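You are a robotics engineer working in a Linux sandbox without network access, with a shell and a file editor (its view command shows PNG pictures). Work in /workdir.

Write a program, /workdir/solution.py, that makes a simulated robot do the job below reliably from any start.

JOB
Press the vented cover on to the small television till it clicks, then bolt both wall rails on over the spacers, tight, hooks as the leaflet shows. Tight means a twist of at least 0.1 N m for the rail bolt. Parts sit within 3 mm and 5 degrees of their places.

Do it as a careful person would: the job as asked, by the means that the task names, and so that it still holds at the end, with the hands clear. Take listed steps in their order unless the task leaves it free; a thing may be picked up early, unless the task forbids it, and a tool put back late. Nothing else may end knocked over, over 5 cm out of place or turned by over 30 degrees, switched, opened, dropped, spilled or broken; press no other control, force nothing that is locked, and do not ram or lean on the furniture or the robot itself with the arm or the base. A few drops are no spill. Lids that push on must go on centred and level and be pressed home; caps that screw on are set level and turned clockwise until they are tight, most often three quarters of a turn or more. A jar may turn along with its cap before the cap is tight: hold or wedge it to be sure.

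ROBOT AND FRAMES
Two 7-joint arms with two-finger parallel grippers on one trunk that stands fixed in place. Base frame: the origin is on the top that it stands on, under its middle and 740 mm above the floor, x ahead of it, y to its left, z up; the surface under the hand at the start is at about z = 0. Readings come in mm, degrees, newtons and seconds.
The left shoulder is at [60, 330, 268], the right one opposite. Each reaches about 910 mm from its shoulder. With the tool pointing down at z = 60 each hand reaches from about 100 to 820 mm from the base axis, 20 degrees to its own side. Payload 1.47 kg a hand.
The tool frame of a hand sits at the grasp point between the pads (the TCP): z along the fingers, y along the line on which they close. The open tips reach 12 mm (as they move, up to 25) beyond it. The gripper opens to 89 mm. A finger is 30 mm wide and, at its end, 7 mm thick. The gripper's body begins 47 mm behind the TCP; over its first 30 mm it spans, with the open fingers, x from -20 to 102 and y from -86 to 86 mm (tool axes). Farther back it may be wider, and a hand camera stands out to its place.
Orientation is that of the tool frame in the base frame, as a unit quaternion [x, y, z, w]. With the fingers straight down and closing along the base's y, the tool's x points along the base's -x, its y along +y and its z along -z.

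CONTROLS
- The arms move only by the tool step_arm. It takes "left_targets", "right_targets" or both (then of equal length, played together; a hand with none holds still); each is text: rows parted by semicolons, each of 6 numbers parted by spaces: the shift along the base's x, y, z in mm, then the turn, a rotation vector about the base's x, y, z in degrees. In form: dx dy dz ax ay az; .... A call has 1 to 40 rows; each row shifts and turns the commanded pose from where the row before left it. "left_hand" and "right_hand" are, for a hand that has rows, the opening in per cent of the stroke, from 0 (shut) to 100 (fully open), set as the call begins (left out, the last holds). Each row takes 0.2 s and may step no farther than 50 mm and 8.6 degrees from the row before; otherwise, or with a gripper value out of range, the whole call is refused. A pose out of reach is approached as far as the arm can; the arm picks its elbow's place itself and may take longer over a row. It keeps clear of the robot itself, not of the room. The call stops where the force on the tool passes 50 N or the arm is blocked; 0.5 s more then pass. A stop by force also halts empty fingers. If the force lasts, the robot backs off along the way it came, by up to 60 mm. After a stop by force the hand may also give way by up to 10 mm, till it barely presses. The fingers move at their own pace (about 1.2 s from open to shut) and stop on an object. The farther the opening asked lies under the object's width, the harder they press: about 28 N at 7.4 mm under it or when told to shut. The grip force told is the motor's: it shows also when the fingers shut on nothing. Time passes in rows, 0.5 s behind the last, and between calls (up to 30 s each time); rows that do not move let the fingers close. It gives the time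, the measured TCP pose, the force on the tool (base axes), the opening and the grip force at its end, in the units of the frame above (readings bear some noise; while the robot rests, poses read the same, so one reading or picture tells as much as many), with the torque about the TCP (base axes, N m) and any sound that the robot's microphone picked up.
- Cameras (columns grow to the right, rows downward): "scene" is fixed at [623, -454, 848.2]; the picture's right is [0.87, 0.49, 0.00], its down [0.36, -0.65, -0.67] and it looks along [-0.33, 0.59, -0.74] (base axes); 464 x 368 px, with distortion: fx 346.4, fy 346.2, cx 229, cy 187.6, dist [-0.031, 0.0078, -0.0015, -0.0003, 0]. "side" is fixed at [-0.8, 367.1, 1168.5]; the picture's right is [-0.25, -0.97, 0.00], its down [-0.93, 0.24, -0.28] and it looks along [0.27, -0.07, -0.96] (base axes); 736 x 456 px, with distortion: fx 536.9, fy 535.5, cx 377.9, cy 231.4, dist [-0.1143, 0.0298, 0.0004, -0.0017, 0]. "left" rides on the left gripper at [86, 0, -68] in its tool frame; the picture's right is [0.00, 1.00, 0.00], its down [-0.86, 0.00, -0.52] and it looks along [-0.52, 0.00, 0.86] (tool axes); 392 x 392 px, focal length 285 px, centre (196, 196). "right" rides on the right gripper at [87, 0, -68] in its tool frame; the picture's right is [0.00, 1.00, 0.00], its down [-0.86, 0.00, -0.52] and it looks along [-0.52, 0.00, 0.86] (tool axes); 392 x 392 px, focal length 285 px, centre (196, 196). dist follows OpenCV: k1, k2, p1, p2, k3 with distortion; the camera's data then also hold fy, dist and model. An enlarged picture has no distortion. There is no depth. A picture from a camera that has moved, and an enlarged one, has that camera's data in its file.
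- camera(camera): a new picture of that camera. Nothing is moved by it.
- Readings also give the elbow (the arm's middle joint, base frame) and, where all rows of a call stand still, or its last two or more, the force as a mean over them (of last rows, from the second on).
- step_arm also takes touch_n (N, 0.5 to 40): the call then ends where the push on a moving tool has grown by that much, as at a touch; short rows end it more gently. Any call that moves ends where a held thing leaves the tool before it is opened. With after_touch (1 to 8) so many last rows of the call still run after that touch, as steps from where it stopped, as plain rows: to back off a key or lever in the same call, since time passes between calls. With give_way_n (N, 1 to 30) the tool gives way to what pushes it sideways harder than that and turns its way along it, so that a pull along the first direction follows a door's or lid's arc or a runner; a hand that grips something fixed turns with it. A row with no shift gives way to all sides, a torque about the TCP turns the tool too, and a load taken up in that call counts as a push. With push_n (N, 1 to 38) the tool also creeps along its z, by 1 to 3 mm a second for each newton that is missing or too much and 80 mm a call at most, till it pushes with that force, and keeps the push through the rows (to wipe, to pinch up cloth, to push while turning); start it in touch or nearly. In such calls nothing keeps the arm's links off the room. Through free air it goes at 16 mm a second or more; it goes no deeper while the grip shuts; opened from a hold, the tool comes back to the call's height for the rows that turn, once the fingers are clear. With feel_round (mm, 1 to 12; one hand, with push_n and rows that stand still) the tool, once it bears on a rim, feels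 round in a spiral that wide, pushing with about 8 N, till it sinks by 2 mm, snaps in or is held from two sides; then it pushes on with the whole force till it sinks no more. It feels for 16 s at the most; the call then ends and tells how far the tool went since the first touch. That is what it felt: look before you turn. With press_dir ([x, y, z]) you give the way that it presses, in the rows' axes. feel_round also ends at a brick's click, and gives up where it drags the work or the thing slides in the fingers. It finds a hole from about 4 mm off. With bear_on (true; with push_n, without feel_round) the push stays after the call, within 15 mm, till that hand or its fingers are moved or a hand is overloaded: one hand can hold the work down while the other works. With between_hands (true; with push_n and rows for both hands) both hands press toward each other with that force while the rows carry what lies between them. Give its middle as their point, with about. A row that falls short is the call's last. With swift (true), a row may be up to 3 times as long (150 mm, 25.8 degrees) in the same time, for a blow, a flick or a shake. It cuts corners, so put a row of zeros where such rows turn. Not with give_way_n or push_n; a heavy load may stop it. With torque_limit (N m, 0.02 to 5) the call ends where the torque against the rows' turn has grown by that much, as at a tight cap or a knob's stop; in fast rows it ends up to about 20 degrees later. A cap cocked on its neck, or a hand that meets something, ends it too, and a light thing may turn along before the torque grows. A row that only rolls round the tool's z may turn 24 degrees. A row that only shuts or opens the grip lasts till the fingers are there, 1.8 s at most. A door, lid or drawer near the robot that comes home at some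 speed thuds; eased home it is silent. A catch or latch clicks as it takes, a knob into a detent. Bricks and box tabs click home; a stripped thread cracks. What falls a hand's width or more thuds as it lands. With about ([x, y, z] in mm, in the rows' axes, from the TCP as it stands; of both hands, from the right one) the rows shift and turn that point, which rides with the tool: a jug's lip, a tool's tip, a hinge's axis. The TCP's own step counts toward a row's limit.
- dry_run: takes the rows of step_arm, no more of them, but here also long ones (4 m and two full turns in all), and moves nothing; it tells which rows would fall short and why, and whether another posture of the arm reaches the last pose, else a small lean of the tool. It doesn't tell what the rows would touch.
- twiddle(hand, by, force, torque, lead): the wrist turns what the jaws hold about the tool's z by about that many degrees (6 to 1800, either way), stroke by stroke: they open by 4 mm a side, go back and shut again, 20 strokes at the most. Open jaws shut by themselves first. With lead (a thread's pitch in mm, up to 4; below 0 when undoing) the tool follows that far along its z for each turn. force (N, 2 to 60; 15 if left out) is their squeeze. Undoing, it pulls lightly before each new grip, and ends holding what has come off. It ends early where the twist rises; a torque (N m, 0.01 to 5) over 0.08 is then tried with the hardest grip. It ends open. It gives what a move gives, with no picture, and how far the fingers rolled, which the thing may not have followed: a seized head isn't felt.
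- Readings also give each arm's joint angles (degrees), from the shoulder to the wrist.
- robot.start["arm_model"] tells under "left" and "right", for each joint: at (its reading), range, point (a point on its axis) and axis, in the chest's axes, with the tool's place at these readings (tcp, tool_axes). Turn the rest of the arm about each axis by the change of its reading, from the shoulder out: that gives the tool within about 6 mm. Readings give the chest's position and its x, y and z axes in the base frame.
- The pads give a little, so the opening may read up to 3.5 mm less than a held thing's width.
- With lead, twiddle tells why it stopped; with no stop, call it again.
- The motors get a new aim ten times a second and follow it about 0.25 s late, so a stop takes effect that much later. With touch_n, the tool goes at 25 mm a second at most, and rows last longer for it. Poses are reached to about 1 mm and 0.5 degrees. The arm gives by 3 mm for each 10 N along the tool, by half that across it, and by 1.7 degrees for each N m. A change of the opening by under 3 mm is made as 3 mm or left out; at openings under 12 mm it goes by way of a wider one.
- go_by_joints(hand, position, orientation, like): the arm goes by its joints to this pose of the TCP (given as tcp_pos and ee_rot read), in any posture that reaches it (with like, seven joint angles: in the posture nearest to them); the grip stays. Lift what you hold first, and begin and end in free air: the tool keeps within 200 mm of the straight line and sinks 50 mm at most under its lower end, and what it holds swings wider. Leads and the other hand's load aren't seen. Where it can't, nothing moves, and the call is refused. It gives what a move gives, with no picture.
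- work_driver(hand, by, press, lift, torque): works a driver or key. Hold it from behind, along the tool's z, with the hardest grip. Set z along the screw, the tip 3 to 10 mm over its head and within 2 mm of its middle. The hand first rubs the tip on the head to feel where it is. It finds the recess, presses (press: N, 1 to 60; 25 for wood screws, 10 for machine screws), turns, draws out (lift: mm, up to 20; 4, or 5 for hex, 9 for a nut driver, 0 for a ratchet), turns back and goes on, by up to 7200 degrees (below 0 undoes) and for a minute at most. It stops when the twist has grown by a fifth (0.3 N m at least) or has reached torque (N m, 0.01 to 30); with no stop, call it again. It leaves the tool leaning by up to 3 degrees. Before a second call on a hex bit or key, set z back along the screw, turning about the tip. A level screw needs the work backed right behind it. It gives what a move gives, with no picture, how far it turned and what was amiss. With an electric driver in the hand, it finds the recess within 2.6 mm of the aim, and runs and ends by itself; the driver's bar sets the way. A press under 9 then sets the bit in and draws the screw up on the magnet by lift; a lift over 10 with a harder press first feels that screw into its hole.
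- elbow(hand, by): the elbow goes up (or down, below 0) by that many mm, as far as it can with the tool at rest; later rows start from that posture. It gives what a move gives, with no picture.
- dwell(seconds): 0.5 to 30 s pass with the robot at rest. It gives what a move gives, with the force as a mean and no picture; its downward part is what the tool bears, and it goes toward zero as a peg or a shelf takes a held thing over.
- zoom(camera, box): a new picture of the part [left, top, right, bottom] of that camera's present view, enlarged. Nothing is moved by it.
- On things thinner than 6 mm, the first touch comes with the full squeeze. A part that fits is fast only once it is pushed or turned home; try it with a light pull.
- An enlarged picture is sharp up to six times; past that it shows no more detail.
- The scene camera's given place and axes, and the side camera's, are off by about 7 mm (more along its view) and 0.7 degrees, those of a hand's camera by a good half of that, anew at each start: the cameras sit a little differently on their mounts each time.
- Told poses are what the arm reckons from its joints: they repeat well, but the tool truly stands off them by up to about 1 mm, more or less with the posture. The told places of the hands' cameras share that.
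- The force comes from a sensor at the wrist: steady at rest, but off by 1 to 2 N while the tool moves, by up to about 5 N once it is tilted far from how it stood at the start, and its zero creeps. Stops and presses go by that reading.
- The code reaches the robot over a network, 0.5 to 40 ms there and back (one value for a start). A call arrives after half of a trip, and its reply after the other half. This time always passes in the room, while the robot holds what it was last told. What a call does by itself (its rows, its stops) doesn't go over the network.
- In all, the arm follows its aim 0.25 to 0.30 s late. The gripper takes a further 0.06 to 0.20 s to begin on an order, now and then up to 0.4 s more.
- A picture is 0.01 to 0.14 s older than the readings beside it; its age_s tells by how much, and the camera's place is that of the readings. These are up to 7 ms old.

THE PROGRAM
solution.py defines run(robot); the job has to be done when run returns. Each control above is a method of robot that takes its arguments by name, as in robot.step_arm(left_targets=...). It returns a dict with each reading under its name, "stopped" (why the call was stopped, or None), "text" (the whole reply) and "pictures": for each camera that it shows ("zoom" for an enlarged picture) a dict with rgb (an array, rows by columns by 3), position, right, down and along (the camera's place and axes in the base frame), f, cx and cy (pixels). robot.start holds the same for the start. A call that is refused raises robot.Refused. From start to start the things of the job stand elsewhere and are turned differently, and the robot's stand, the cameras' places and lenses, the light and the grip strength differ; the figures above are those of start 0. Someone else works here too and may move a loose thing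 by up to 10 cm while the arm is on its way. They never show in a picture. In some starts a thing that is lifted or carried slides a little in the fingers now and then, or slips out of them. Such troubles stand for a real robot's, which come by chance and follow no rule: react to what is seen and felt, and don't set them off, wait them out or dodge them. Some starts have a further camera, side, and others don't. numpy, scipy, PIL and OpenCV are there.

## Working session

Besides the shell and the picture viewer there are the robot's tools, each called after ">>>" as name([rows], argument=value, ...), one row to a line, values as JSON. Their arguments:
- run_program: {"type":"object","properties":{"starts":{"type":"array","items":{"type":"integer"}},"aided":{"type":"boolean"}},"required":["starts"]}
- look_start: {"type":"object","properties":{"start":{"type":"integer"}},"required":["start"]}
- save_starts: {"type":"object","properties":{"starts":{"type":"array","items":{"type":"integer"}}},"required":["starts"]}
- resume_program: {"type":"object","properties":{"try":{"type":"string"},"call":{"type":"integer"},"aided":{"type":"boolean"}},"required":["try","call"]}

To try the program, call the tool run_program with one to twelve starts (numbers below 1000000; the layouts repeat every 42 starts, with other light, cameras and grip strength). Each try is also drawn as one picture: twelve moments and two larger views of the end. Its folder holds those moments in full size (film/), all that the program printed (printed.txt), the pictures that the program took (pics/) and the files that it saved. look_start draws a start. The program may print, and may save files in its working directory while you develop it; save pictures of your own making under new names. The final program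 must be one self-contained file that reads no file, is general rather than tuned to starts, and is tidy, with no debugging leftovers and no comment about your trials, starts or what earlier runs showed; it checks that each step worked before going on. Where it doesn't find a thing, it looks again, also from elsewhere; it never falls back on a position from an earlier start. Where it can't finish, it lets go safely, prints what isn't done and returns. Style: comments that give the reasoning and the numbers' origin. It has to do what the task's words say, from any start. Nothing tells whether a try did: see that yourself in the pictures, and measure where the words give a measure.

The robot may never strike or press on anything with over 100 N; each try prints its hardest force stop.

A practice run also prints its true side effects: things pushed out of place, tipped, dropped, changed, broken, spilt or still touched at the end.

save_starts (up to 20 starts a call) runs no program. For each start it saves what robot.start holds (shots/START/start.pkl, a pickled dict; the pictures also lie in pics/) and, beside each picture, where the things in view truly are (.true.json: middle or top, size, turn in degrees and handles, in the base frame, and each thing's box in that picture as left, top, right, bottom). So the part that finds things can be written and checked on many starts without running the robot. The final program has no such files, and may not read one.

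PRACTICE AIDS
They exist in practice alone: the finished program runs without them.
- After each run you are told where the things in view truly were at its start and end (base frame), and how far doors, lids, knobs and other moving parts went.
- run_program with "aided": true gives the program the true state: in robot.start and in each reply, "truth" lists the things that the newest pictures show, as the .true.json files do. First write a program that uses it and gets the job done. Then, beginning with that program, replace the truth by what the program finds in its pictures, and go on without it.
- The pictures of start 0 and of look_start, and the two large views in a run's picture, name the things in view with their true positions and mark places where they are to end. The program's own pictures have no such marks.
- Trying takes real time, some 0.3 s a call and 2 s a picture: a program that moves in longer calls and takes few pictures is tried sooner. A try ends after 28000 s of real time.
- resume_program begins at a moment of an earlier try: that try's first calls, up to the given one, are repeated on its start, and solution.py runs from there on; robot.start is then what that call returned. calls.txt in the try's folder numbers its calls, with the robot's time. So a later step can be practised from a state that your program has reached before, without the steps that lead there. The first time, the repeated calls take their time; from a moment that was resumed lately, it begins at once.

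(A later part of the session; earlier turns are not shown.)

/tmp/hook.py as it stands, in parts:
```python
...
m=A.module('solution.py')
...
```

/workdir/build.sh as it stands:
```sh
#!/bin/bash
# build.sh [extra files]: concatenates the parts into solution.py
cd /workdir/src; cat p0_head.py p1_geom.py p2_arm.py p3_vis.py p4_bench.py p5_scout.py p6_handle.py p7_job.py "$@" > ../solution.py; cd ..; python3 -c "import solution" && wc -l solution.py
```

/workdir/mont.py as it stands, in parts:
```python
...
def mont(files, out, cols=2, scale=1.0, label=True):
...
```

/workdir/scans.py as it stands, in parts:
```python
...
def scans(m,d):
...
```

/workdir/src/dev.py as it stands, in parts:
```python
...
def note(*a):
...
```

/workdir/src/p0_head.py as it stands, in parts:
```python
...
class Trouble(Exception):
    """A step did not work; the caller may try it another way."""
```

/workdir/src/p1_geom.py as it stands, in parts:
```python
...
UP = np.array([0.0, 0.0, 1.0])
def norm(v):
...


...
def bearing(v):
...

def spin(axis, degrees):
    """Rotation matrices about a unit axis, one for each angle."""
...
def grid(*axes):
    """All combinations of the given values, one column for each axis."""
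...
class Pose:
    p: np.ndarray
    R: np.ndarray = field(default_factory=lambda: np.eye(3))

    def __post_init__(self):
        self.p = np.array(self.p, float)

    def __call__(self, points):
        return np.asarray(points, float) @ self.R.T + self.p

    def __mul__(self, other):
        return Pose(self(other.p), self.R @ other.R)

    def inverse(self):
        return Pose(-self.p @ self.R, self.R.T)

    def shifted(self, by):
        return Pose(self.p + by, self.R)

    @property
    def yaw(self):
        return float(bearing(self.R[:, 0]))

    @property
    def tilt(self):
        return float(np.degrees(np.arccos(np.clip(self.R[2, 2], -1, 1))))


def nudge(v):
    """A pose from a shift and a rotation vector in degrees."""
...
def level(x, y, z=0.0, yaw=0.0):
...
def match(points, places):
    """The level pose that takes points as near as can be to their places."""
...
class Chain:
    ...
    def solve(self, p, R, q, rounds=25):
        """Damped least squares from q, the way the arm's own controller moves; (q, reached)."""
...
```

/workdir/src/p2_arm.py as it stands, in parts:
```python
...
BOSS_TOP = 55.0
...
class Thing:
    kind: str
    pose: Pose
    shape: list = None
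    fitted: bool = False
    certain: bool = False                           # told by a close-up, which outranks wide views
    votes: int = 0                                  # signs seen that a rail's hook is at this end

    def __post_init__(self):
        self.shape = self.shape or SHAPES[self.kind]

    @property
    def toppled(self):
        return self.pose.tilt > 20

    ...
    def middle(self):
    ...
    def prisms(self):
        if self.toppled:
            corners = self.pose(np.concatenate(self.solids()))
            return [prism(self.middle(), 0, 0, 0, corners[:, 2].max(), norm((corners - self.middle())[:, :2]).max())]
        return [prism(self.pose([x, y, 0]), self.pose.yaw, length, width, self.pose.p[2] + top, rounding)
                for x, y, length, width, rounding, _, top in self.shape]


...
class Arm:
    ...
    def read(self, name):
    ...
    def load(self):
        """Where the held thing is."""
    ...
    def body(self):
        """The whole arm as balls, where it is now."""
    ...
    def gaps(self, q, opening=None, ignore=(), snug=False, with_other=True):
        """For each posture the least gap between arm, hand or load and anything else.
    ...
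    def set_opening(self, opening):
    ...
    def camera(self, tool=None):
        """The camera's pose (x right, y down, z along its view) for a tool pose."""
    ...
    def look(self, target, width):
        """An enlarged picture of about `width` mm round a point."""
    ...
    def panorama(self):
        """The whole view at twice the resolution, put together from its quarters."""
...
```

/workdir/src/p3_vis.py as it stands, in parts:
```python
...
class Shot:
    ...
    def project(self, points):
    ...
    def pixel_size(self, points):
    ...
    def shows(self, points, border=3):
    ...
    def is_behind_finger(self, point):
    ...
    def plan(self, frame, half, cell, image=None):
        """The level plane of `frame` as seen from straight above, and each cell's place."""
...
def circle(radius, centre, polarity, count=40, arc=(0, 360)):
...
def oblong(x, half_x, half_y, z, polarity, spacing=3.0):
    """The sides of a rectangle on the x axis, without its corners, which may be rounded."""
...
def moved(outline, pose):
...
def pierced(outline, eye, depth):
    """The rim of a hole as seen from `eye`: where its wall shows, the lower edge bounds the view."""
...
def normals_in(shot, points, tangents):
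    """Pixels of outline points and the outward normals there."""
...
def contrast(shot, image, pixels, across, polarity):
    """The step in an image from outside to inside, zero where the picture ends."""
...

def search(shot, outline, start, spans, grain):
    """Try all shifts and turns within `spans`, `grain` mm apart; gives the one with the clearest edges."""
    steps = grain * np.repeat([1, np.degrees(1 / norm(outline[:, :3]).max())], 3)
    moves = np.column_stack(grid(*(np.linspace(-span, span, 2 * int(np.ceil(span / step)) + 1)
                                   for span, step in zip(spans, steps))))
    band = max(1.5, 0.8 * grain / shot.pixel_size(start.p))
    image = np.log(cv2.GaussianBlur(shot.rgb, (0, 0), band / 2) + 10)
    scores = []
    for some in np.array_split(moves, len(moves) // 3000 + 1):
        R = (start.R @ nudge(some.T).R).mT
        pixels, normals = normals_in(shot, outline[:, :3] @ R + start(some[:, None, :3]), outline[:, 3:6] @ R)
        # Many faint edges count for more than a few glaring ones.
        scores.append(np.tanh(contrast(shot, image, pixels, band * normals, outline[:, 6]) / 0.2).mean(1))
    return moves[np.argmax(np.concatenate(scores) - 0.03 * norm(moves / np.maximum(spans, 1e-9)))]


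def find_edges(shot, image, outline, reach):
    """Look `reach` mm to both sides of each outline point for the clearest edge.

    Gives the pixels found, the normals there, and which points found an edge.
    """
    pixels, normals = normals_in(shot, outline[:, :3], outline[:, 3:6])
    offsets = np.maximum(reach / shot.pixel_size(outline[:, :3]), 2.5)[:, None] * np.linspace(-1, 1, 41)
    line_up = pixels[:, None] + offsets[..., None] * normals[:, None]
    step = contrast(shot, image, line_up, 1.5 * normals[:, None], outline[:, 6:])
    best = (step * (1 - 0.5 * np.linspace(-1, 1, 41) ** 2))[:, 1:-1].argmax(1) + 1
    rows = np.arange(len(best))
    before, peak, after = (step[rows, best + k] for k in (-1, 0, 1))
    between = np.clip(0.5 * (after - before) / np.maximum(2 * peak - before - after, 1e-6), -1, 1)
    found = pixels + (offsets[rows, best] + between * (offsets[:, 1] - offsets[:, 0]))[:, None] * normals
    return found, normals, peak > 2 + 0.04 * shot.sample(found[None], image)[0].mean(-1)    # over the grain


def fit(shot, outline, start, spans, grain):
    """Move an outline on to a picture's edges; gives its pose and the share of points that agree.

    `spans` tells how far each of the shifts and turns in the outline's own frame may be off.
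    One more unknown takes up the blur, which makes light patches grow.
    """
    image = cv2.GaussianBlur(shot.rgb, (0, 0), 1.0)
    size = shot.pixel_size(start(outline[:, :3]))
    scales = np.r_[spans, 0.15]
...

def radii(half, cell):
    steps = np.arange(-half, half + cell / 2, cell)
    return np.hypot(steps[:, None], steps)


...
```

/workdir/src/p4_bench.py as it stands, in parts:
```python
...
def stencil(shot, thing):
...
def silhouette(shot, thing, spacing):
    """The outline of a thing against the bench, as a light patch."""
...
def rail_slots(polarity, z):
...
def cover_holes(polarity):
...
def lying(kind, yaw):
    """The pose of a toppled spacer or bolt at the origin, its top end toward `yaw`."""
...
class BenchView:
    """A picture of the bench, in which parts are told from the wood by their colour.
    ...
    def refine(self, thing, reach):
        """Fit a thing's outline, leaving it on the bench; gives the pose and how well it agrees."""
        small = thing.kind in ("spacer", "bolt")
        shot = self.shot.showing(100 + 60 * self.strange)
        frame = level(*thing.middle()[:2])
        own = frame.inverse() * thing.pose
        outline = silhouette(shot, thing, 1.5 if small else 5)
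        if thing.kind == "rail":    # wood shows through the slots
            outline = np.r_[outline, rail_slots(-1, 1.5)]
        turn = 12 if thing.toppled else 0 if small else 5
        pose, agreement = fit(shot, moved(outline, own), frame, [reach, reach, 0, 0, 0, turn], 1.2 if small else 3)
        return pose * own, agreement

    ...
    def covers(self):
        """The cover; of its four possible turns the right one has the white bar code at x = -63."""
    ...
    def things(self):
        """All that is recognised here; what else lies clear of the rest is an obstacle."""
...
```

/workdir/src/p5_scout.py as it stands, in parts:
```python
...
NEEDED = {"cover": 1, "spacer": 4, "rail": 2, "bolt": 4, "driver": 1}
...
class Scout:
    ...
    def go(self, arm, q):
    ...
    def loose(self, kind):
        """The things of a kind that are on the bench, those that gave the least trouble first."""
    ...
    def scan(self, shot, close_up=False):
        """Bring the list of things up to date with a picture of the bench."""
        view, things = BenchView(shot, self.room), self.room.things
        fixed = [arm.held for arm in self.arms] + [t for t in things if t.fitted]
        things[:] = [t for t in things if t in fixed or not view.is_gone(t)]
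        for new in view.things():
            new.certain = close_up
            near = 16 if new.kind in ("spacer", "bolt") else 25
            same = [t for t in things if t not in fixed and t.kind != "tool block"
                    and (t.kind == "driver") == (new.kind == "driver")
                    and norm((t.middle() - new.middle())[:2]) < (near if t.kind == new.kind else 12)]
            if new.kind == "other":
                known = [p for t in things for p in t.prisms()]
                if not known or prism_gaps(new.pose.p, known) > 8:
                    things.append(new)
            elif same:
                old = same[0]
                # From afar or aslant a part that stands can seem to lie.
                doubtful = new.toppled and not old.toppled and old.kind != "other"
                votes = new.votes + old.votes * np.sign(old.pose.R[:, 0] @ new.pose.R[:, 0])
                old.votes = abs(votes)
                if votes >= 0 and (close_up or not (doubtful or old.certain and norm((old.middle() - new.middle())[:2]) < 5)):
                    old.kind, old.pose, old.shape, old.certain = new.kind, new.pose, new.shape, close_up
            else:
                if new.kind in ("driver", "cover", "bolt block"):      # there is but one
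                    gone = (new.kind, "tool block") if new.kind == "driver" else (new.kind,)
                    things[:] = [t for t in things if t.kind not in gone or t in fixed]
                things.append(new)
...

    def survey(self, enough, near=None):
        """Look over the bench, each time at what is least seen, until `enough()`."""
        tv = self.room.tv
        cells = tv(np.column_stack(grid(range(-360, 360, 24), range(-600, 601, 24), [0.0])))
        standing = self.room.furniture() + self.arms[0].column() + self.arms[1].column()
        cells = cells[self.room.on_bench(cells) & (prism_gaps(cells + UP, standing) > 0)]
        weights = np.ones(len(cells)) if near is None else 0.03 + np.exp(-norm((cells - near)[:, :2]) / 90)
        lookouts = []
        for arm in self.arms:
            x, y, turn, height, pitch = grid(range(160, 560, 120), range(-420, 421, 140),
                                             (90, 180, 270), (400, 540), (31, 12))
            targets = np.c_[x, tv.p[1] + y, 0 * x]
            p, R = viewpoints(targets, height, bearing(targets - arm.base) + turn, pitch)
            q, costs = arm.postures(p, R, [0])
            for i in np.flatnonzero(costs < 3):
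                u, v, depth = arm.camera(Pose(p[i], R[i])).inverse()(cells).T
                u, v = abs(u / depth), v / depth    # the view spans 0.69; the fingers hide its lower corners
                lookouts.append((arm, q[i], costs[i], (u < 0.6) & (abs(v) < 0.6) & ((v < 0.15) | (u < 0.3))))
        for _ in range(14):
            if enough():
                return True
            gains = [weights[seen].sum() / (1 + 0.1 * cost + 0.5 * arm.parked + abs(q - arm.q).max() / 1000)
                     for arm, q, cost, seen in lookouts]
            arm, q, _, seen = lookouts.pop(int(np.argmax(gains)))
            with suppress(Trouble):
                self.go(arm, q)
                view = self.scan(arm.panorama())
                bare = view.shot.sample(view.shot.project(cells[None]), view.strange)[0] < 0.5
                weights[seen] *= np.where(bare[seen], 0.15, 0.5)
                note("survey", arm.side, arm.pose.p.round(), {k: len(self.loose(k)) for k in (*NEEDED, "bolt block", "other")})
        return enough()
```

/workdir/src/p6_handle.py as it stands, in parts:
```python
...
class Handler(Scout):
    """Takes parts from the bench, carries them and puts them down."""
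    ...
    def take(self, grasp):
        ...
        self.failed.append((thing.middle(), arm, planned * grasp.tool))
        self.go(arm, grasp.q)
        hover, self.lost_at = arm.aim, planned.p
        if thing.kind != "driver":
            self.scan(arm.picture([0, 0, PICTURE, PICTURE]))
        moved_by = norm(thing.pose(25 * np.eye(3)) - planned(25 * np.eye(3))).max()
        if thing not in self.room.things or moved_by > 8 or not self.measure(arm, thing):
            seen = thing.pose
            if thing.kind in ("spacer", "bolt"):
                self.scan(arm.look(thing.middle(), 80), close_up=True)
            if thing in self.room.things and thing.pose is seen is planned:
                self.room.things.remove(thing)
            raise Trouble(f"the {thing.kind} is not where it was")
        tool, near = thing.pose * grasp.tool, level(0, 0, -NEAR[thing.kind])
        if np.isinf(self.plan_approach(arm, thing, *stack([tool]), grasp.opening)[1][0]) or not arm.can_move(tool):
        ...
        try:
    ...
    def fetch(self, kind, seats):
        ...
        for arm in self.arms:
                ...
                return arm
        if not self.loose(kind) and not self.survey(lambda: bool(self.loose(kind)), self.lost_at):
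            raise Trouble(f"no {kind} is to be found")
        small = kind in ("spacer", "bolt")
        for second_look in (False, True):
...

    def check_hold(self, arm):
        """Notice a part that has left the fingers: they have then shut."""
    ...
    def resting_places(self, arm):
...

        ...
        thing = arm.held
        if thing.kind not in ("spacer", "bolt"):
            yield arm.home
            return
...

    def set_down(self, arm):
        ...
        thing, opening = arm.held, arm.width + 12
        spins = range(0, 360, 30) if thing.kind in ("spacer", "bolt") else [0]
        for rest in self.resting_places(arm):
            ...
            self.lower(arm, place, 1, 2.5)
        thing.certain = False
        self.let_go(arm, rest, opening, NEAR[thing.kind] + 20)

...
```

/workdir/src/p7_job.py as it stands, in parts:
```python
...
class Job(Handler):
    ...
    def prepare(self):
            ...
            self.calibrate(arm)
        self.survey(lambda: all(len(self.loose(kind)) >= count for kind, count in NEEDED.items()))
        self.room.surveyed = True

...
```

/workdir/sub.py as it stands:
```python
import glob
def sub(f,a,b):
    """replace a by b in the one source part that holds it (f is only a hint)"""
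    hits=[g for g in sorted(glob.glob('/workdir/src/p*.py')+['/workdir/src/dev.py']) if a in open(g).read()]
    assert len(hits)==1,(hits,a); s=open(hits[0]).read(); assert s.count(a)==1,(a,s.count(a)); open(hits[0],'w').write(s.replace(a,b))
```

View /workdir/v/a.png

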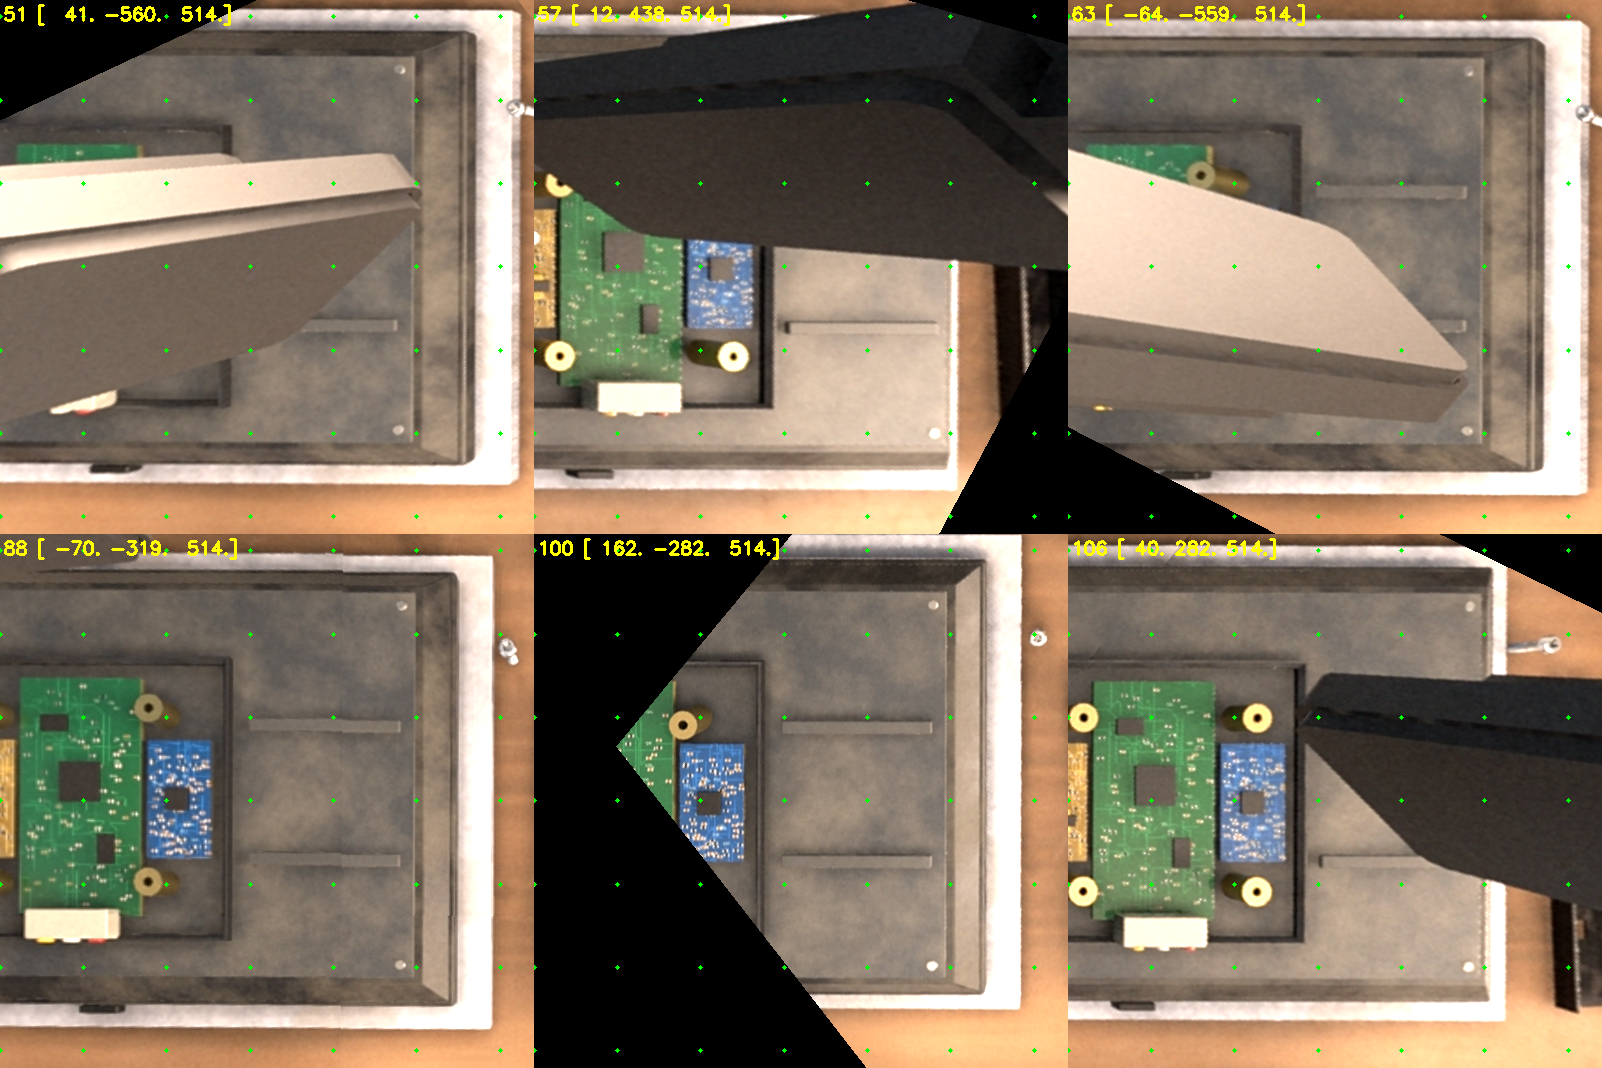

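```bash
cd /workdir; cp -r src src_bak_0630; cat > /tmp/cv.py <<'EOF'
import sys,warnings; sys.path.insert(0,'/tmp'); sys.path.insert(0,'/workdir'); warnings.simplefilter('ignore')
from hook import *
ims=[]
for d,ns in (('/workdir/runs/032_start213',(45,66)),('/workdir/runs/032_start212',(45,46,47,51,52,53)),('/workdir/runs/032_start211',range(40,70))):
  k=0
  for n,shot,room,T in scans(m,d):
    if n not in ns or k>1: continue
    for t in m.BenchView(shot,room).covers():
        p,a=m.fit(shot,m.cover_holes(-1),t.pose,[6,6,0,0,0,3],1.3)
        view,_=shot.plan(p*m.level(0,0,23),100,0.4)
        im=(np.nan_to_num(view)[...,::-1]*1.5).clip(0,255).astype(np.uint8).copy()
        for g in range(-80,81,20):
            for h in range(-80,81,20): cv2.circle(im,(int((100+h)/0.4),int((100+g)/0.4)),1,(0,255,0),-1)
        ims.append(im); k+=1
from mont import mont
mont(ims[:3],'v/a.png',3,1.0)
EOF
python3 /tmp/cv.py
```

```text
(no output)
```

View /workdir/v/a.png

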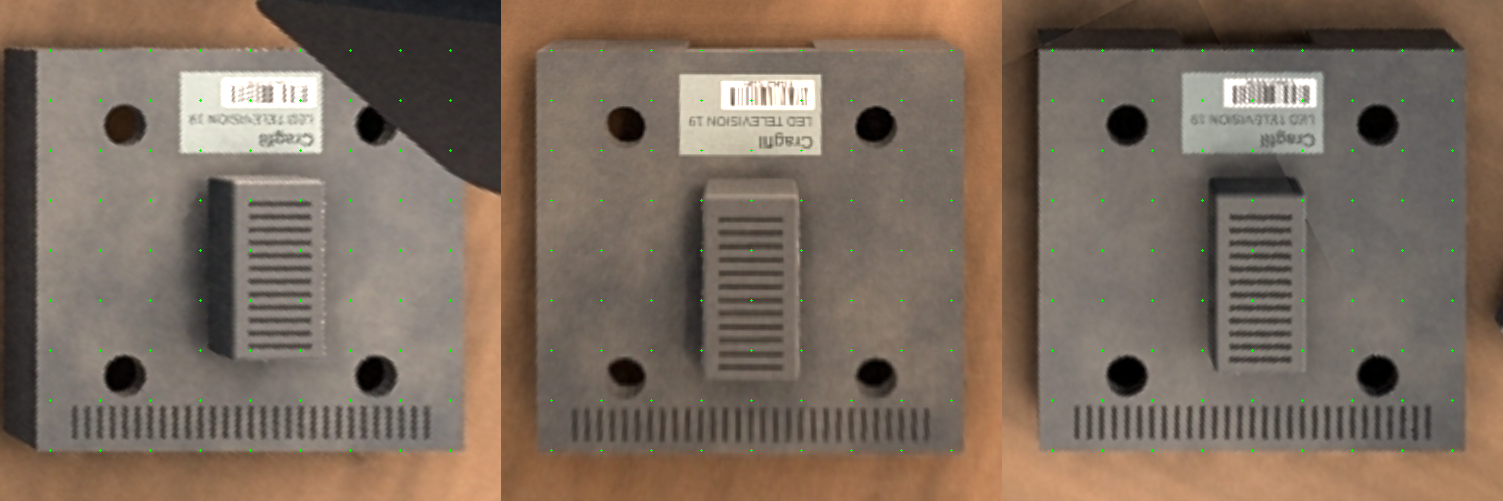

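```bash
cd /workdir; cat > /tmp/e.py <<'EOF'
from sub import sub
import re
s=open('src/p3_vis.py').read()
a=s.index('def search(shot'); b=s.index('def find_edges')
s=s[:a]+'''def search(views, start, spans, grain):
    """Try all shifts and turns within `spans`, `grain` mm apart, for the clearest edges."""
    steps = grain * np.repeat([1, np.degrees(1 / norm(views[0][1][:, :3]).max())], 3)
    moves = np.column_stack(grid(*(np.linspace(-span, span, 2 * int(np.ceil(span / step)) + 1)
                                   for span, step in zip(spans, steps))))
    scores = -0.03 * norm(moves / np.maximum(spans, 1e-9))
    for shot, outline in views:
        band = max(1.5, 0.8 * grain / shot.pixel_size(start.p))
        image = np.log(cv2.GaussianBlur(shot.rgb, (0, 0), band / 2) + 10)
        for some in np.array_split(np.arange(len(moves)), len(moves) // 3000 + 1):
            R = (start.R @ nudge(moves[some].T).R).mT
            points = outline[:, :3] @ R + start(moves[some, None, :3])
            pixels, normals = normals_in(shot, points, outline[:, 3:6] @ R)
            # Many faint edges count for more than a few glaring ones.
            edges = np.tanh(contrast(shot, image, pixels, band * normals, outline[:, 6]) / 0.2)
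            scores[some] += edges.mean(1) / len(views)
    return moves[scores.argmax()]


'''+s[b:]
a=s.index('def fit(shot'); b=s.index('def radii')
s=s[:a]+'''def fit_views(views, start, spans, grain):
    """Move the outlines of (shot, outline) pairs on to the pictures' edges, all as one body.

    Gives its pose and the share of points that agree. `spans` tells how far each of the shifts and
    turns in the outline's own frame may be off. One more unknown takes up the blur, which makes
    light patches grow.
    """
    images = [cv2.GaussianBlur(shot.rgb, (0, 0), 1.0) for shot, _ in views]
    size = np.concatenate([shot.pixel_size(start(outline[:, :3])) for shot, outline in views])
    polarity = np.concatenate([outline[:, 6] for _, outline in views])
    scales = np.r_[spans, 0.15]
    free = scales > 0

    def unpack(x):
        full = np.zeros(7)
        full[free] = x * scales[free]
        return start * nudge(full), full[6]

    def misses(x):
        pose, growth = unpack(x)
        expected = np.concatenate([shot.project(pose(outline[:, :3])) for shot, outline in views])
        return ((expected - pixels) * normals).sum(-1) * size + growth * polarity

    x = np.r_[search(views, start, spans, grain), 0][free] / scales[free]
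    for reach in grain * np.array([1.5, 0.9, 0.6]):
        edges = [find_edges(shot, image, moved(outline, unpack(x)[0]), reach)
                 for (shot, outline), image in zip(views, images)]
        pixels, normals, clear = map(np.concatenate, zip(*edges))
        scale = max(reach / 4, size.mean())
        x = least_squares(lambda x: np.r_[misses(x)[clear] / scale, x], x, loss="cauchy", max_nfev=12).x
    pose = unpack(x)[0]
    agree = clear & (abs(misses(x)) < np.maximum(0.35 * grain, 1.2 * size))
    in_view = sum(shot.shows(pose(outline[:, :3])).sum() for shot, outline in views)
    return pose, float(agree.sum() / max(in_view, len(agree) / 2))


def fit(shot, outline, start, spans, grain):
    return fit_views([(shot, outline)], start, spans, grain)


'''+s[b:]
open('src/p3_vis.py','w').write(s)

s=open('src/p4_bench.py').read().rstrip('\n')+'''


def edges_on_set(shot, thing):
    """The outline by which a part shows against the set's dark grey back."""
    eye = thing.pose.inverse()(shot.camera.p)
    if thing.kind == "cover":       # its holes, its label and its rim
        return np.r_[pierced(cover_holes(-1), eye, 2), oblong(-54.5, 16, 28, 23, 1, 2), oblong(0, 80, 85, 23, 0, 6)]
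    outline = silhouette(shot, thing, 5 if thing.kind == "rail" else 1.5)
    if thing.kind == "rail":        # black, but at some angles it shines
        outline[:, 6] = 0
        return np.r_[outline, pierced(rail_slots(0, 2), eye, 2), oblong(90, 10, 15, 26, 1, 1.5)]
    if thing.kind == "spacer" and abs(eye[2]) > 0.5 * norm(eye):
        return np.r_[outline, circle(3.2, 14 * UP * (eye[2] > 0), -1, 16)]
    return outline


def refine_on_set(shots, thing, spans, grain, axis=UP):
    """Fit a part to such edges, turning it about its middle; the z of `spans` lies along `axis`."""
    frame = Pose(thing.middle(), Rotation.align_vectors([axis], [UP])[0].as_matrix())
    own = frame.inverse() * thing.pose
    pose, agreement = fit_views([(shot, moved(edges_on_set(shot, thing), own)) for shot in shots], frame, spans, grain)
    return replace(thing, pose=pose * own), agreement


def find_fallen(shots, kind, place, known):
    """The best match for a part within 120 mm of a place, at any height and slant, and its agreement.

    The first picture is from straight above, where height and slant make little difference, and
    gives the place and turn. The others then give the rest.
    """
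    def without(shot, things):
        hidden = ndimage.binary_dilation(np.any([stencil(shot, t) for t in things], 0), iterations=2) if things else False
        return replace(shot, rgb=np.where(np.atleast_3d(hidden), np.nan, shot.rgb))

    small = kind in ("spacer", "bolt")
    starts = [(level(0, 0), 0), (lying(kind, 0), 180)] if small else [(level(0, 0), 180)]
    shots, grain, matches = [without(shot, known) for shot in shots], 1.6 if small else 5.0, []
    for start, turn in starts:
        tried = []
        for _ in range(3):
            thing = Thing(kind, start.shifted(place), on_set=True)
            thing, _ = refine_on_set([without(shots[0], tried)], thing, [120, 120, 0, 0, 0, turn], grain)
            tried.append(thing)
            for spans in ([0, 0, 45, 30, 30, 0], [grain, grain, grain, 5, 5, 5]):
                thing, _ = refine_on_set(shots, thing, spans, grain, shots[0].camera.p - thing.middle())
            matches.append(refine_on_set(shots, thing, [1, 1, 1, 2, 2, 2], grain / 2))
            note("fallen", kind, round(matches[-1][1], 2), matches[-1][0].middle().round(1), round(matches[-1][0].pose.yaw), round(matches[-1][0].pose.tilt))
    return max(matches, key=lambda match: match[1])


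'''
open('src/p4_bench.py','w').write(s)
sub('', '''    votes: int = 0 ''', '''    on_set: bool = False                            # fallen on to the set or its mat
    votes: int = 0 ''')
EOF
PYTHONPATH=/workdir python3 /tmp/e.py; ./build.sh dev.py; cat > /tmp/fal.py <<'EOF'
import sys,warnings,time; sys.path.insert(0,'/tmp'); sys.path.insert(0,'/workdir'); warnings.simplefilter('ignore')
from hook import *
d='/workdir/runs/032_start213'
S={n:shot for n,shot,room,T in scans(m,d) if shot.rgb.shape[0]>400}
for n,s in list(S.items())[4:18]: print(n,s.camera.p.round(),s.shows(np.array([291,23,42.])),s.is_behind_finger(np.array([291,23,42.])))
t=time.time()
print(m.find_fallen([S[106],S[82],S[88]],'cover',np.array([307,-3,30.]),[]),time.time()-t)
for l in m.LOG: 
    if l[0]=='fallen': print(*l)
EOF
python3 /tmp/fal.py
```

```text
2088 solution.py
82 [361. 249. 514.] True False
88 [ 280. -510.  514.] True False
94 [400. 232. 544.] True False
100 [ 512. -472.  514.] False False
106 [390.  91. 514.] True False
112 [ 139. -721.  514.] False True
119 [281. 232. 544.] True False
126 [540. -21. 514.] True False
132 [ 286. -750.  514.] False True
139 [158.  91. 544.] True False
146 [ 221. -778.  514.] False True
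153 [521. 232. 545.] True False
159 [ 692. -521.  515.] True True
165 [440.   8. 514.] True False
(Thing(kind='cover', pose=Pose(p=array([293.15018573,  18.86091412,  24.56154972]), R=array([[-9.12115235e-01,  3.94665071e-01, -1.10838986e-01],
       [-4.09933484e-01, -8.77757640e-01,  2.47984000e-01],
       [ 5.80856408e-04,  2.71626596e-01,  9.62402543e-01]])), shape=[(0, 0, 80, 85, 0, 0, 23), (5, 0, 35, 18, 0, 23, 39)], fitted=False, certain=False, on_set=True, votes=0), 0.9078947368421053) 32.54870676994324
fallen cover 0.91 [291.   23.7  43.3] -156 16
fallen cover 0.3 [415.9 -47.4  44.1] -127 9
fallen cover 0.32 [ 326.9 -112.8   42.5] 82 0
```

```bash
cd /workdir; cat > /tmp/e.py <<'EOF'
from sub import sub
s=open('src/p4_bench.py').read()
a=s.index('def refine_on_set')
s=s[:a]+'''def refine_on_set(shots, thing, spans, grain, axis=UP):
    """Fit a part to such edges, turning it about its middle; the z of `spans` lies along `axis`."""
    heading = spin(UP, bearing(thing.pose.R[:, 1]) - 90)
    frame = Pose(thing.middle(), Rotation.align_vectors([axis], [UP])[0].as_matrix() @ heading)
    own = frame.inverse() * thing.pose
    # A round part has no roll to tell, and one that stands no turn at all.
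    free = [1, 1, 1, 0, thing.toppled, thing.toppled] if thing.small else 1
    views = [(shot, moved(edges_on_set(shot, thing), own)) for shot in shots]
    pose, agreement = fit_views(views, frame, np.multiply(spans, free), grain)
    return replace(thing, pose=pose * own), agreement


def blanked(shot, things):
    """The picture without these things."""
    rgb = shot.rgb.copy()
    for thing in things:
        rgb[ndimage.binary_dilation(stencil(shot, thing), iterations=2)] = np.nan
    return replace(shot, rgb=rgb)


def find_fallen(shots, kind, place):
    """A part within 120 mm of a place, at any height and slant, or None.

    The first picture is from straight above, where height and slant make little difference, and
    gives the place and turn. The others then give the rest.
    """
    starts = [Thing(kind, Pose(place), on_set=True)]
    if starts[0].small:
        starts.append(Thing(kind, lying(kind, 0).shifted(place), on_set=True))
    grain, tried = 1.6 if starts[0].small else 5.0, []
    for _ in range(3):
        above, matches = blanked(shots[0], tried), []
        for thing in starts:
            thing, _ = refine_on_set([above], thing, [120, 120, 0, 0, 0, 180], grain)
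            tried.append(thing)
            thing, _ = refine_on_set(shots, thing, [0, 0, 45, 30, 30, 0], grain, above.camera.p - thing.middle())
            thing, _ = refine_on_set(shots, thing, [grain, grain, grain, 5, 5, 5], grain)
            matches.append(refine_on_set(shots, thing, [1, 1, 1, 2, 2, 2], grain / 2))
            note("fallen", kind, round(matches[-1][1], 2), matches[-1][0].middle().round(1), round(bearing(matches[-1][0].pose.R[:, 1])), round(matches[-1][0].pose.tilt))
        thing, agreement = max(matches, key=lambda match: match[1])
        if agreement > 0.7:
            return thing
    return None


'''
open('src/p4_bench.py','w').write(s)
sub('', '''    @property
    def toppled(self):
        return self.pose.tilt > 20
''', '''    @property
    def small(self):
        return self.kind in ("spacer", "bolt")

    @property
    def toppled(self):
        return self.pose.tilt > 45
''')
sub('', '''        if self.toppled:
            corners =''', '''        if self.pose.tilt > 5:
            corners =''')
sub('', '''        small = thing.kind in ("spacer", "bolt")
        shot = self.shot.showing''', '''        shot = self.shot.showing''')
sub('', "silhouette(shot, thing, 1.5 if small else 5)", "silhouette(shot, thing, 1.5 if thing.small else 5)")
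sub('', '''0 if small else 5
        pose, agreement = fit(shot, moved(outline, own), frame, [reach, reach, 0, 0, 0, turn], 1.2 if small else 3)''', '''0 if thing.small else 5
        pose, agreement = fit(shot, moved(outline, own), frame, [reach, reach, 0, 0, 0, turn], 1.2 if thing.small else 3)''')
sub('', 'near = 16 if new.kind in ("spacer", "bolt") else 25', 'near = 16 if new.small else 25')
sub('', '''        else:
            small = thing.kind in ("spacer", "bolt")
            view = BenchView(arm.look(thing.middle(), 60 if small else 260), self.room)
            pose, agreement = view.refine(thing, 4 if small else 6)
''', '''        elif thing.on_set:
            shot = arm.look(thing.middle(), 60 if thing.small else 260)
            found, agreement = refine_on_set([shot], thing, [3, 3, 0, 0, 0, 2], 0.8 if thing.small else 1.5)
            pose = found.pose
        else:
            view = BenchView(arm.look(thing.middle(), 60 if thing.small else 260), self.room)
            pose, agreement = view.refine(thing, 4 if thing.small else 6)
''')
sub('', '''            if thing.kind in ("spacer", "bolt"):
                self.scan(arm.look(thing.middle(), 80), close_up=True)''', '''            if thing.small:
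                self.scan(arm.look(thing.middle(), 80), close_up=True)''')
sub('', '''        if thing.kind not in ("spacer", "bolt"):
            yield arm.home''', '''        if not thing.small:
            yield arm.home''')
sub('', 'spins = range(0, 360, 30) if thing.kind in ("spacer", "bolt") else [0]', 'spins = range(0, 360, 30) if thing.small else [0]')
sub('', "        thing.certain = False\n", "        thing.certain, thing.on_set = False, thing.on_set and not thing.small\n")
# scan leaves what lies on the set alone
sub('', "[t for t in things if t.fitted]\n", "[t for t in things if t.fitted]\n")
sub('', '''                old = same[0]
''', '''                old = same[0]
                if old.on_set:
                    continue
''')
sub('', '''    def survey(self, enough, near=None):
        """Look over the bench, each time at what is least seen, until `enough()`."""''', '''    def has_all(self, *kinds):
        return all(sum(thing.kind == kind for thing in self.room.things) >= NEEDED[kind] for kind in kinds)

    def survey(self, kinds, near=None, looks=14):
        """Look over the bench, each time at what is least seen, till no part of these kinds is missing."""''')
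sub('', '''        for _ in range(14):
            if enough():
                return True
''', '''        for _ in range(looks):
            if self.has_all(*kinds):
                return
''')
sub('', '''        return enough()
''', '''
    def search_set(self, kind, near):
        """Look for a part on the set and its mat, where its colour does not tell it."""
        place = self.room.tv(np.clip(self.room.tv.inverse()(near), [-110, -200, 35], [110, 200, 35]))
        arm = self.view(self.arms, place, 400, pitches=(31, 25))
        shots = [arm.panorama()]
        for side in (-1, 1):
            with suppress(Trouble):
                shots.append(self.view([arm], place, 330, side * np.arange(60, 180, 30), (0, 10)).panorama())
        known = [thing for thing in self.room.things if thing.kind == kind]
        if len(shots) > 1 and (thing := find_fallen([blanked(shot, known) for shot in shots], kind, place)):
            self.room.things.append(thing)

    def find_lost(self, kind):
        """Look for a missing part, first where it was last had and then everywhere."""
        near = self.room.tv.p if self.lost_at is None else self.lost_at
        self.survey([kind], near, looks=1)
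        for place in (near, self.room.tv([0, 120, 0]), self.room.tv([0, -120, 0])):
            if not self.has_all(kind) and kind != "driver" and norm((place - self.room.tv.p)[:2]) < 380:
                with suppress(Trouble):
                    self.search_set(kind, place)
            self.survey([kind], near, looks=5)
''')
sub('', '''        if not self.loose(kind) and not self.survey(lambda: bool(self.loose(kind)), self.lost_at):
            raise Trouble(f"no {kind} is to be found")
''', '''        if not self.has_all(kind):
            self.find_lost(kind)
        if not self.loose(kind):
            raise Trouble(f"no {kind} is to be found")
''')
sub('', "self.survey(lambda: all(len(self.loose(kind)) >= count for kind, count in NEEDED.items()))", "self.survey(NEEDED)")
EOF
PYTHONPATH=/workdir python3 /tmp/e.py; grep -n "lost_at" src/p*.py
```

```text
src/p5_scout.py:19:        self.lost_at = None             # where a part was last missed
src/p5_scout.py:216:        near = self.room.tv.p if self.lost_at is None else self.lost_at
src/p6_handle.py:210:        hover, self.lost_at = arm.aim, planned.p
src/p6_handle.py:290:            thing, arm.held, self.lost_at = arm.held, None, arm.pose.p
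```

```bash
cd /workdir; cat > /tmp/e.py <<'EOF'
from sub import sub
sub('', '''its mat, itself, its bay, the leaflet
        # leaning back in four steps, the wall behind the bench and the shelf to its left.
        boxes = [(10, 0, 150, 240, 10), (7, 0, 136, 217, 36), (0, 0, 85, 90, BOSS_TOP)]''', '''its mat, its rim, back and bay, the
        # leaflet leaning back in four steps, the wall behind the bench and the shelf to its left.
        boxes = [(10, 0, 150, 240, 7), (7, 0, 136, 217, 22), (9, 0, 120, 202, 34), (0, 0, 84, 88, BOSS_TOP)]''')
EOF
PYTHONPATH=/workdir python3 /tmp/e.py; cat > src/x_fall.py <<'EOF'
# ===== development only: let go of a part over the set once in some steps, to practise the recovery
import random
_persist, _take = Job.persist, Handler.take
def persist(self, step, *a):
    name = step.__name__
    self.drop = name == 'fit_cover' or name == 'fit_rail' or (name in ('fit_spacer', 'fit_bolt') and a[0] in (0, 2))
    return _persist(self, step, *a)
def take(self, grasp):
    _take(self, grasp)
    kind, arm = grasp.thing.kind, grasp.arm
    if self.drop and arm.held and not grasp.thing.toppled:
        self.drop = False
        tv = self.room.tv; side = np.sign(tv.inverse()(arm.home.p)[1])
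        for _ in range(30):
            goal = tv([random.uniform(-130, 130), side * random.uniform(60, 240), 0])
            goal[2] = max(arm.pose.p[2], 135)
            q, ok = arm.chain.solve(goal[None], (spin(UP, random.uniform(-30, 30)) @ arm.pose.R)[None], arm.q, 60)
            if ok[0] and arm.gaps(q)[0] > 15: break
        else: return
        self.go(arm, q[0])
        note('DROP', kind, tv.inverse()(arm.load.p).round())
        arm.step([np.r_[0, -side * 12, 0, 0, 0, 0]] * 3, arm.width + 8); arm.set_opening(0)
        self.check_hold(arm)
Job.persist, Handler.take = persist, take
ATTEMPTS = 6
EOF
./build.sh dev.py x_fall.py
```

```text
2158 solution.py
```

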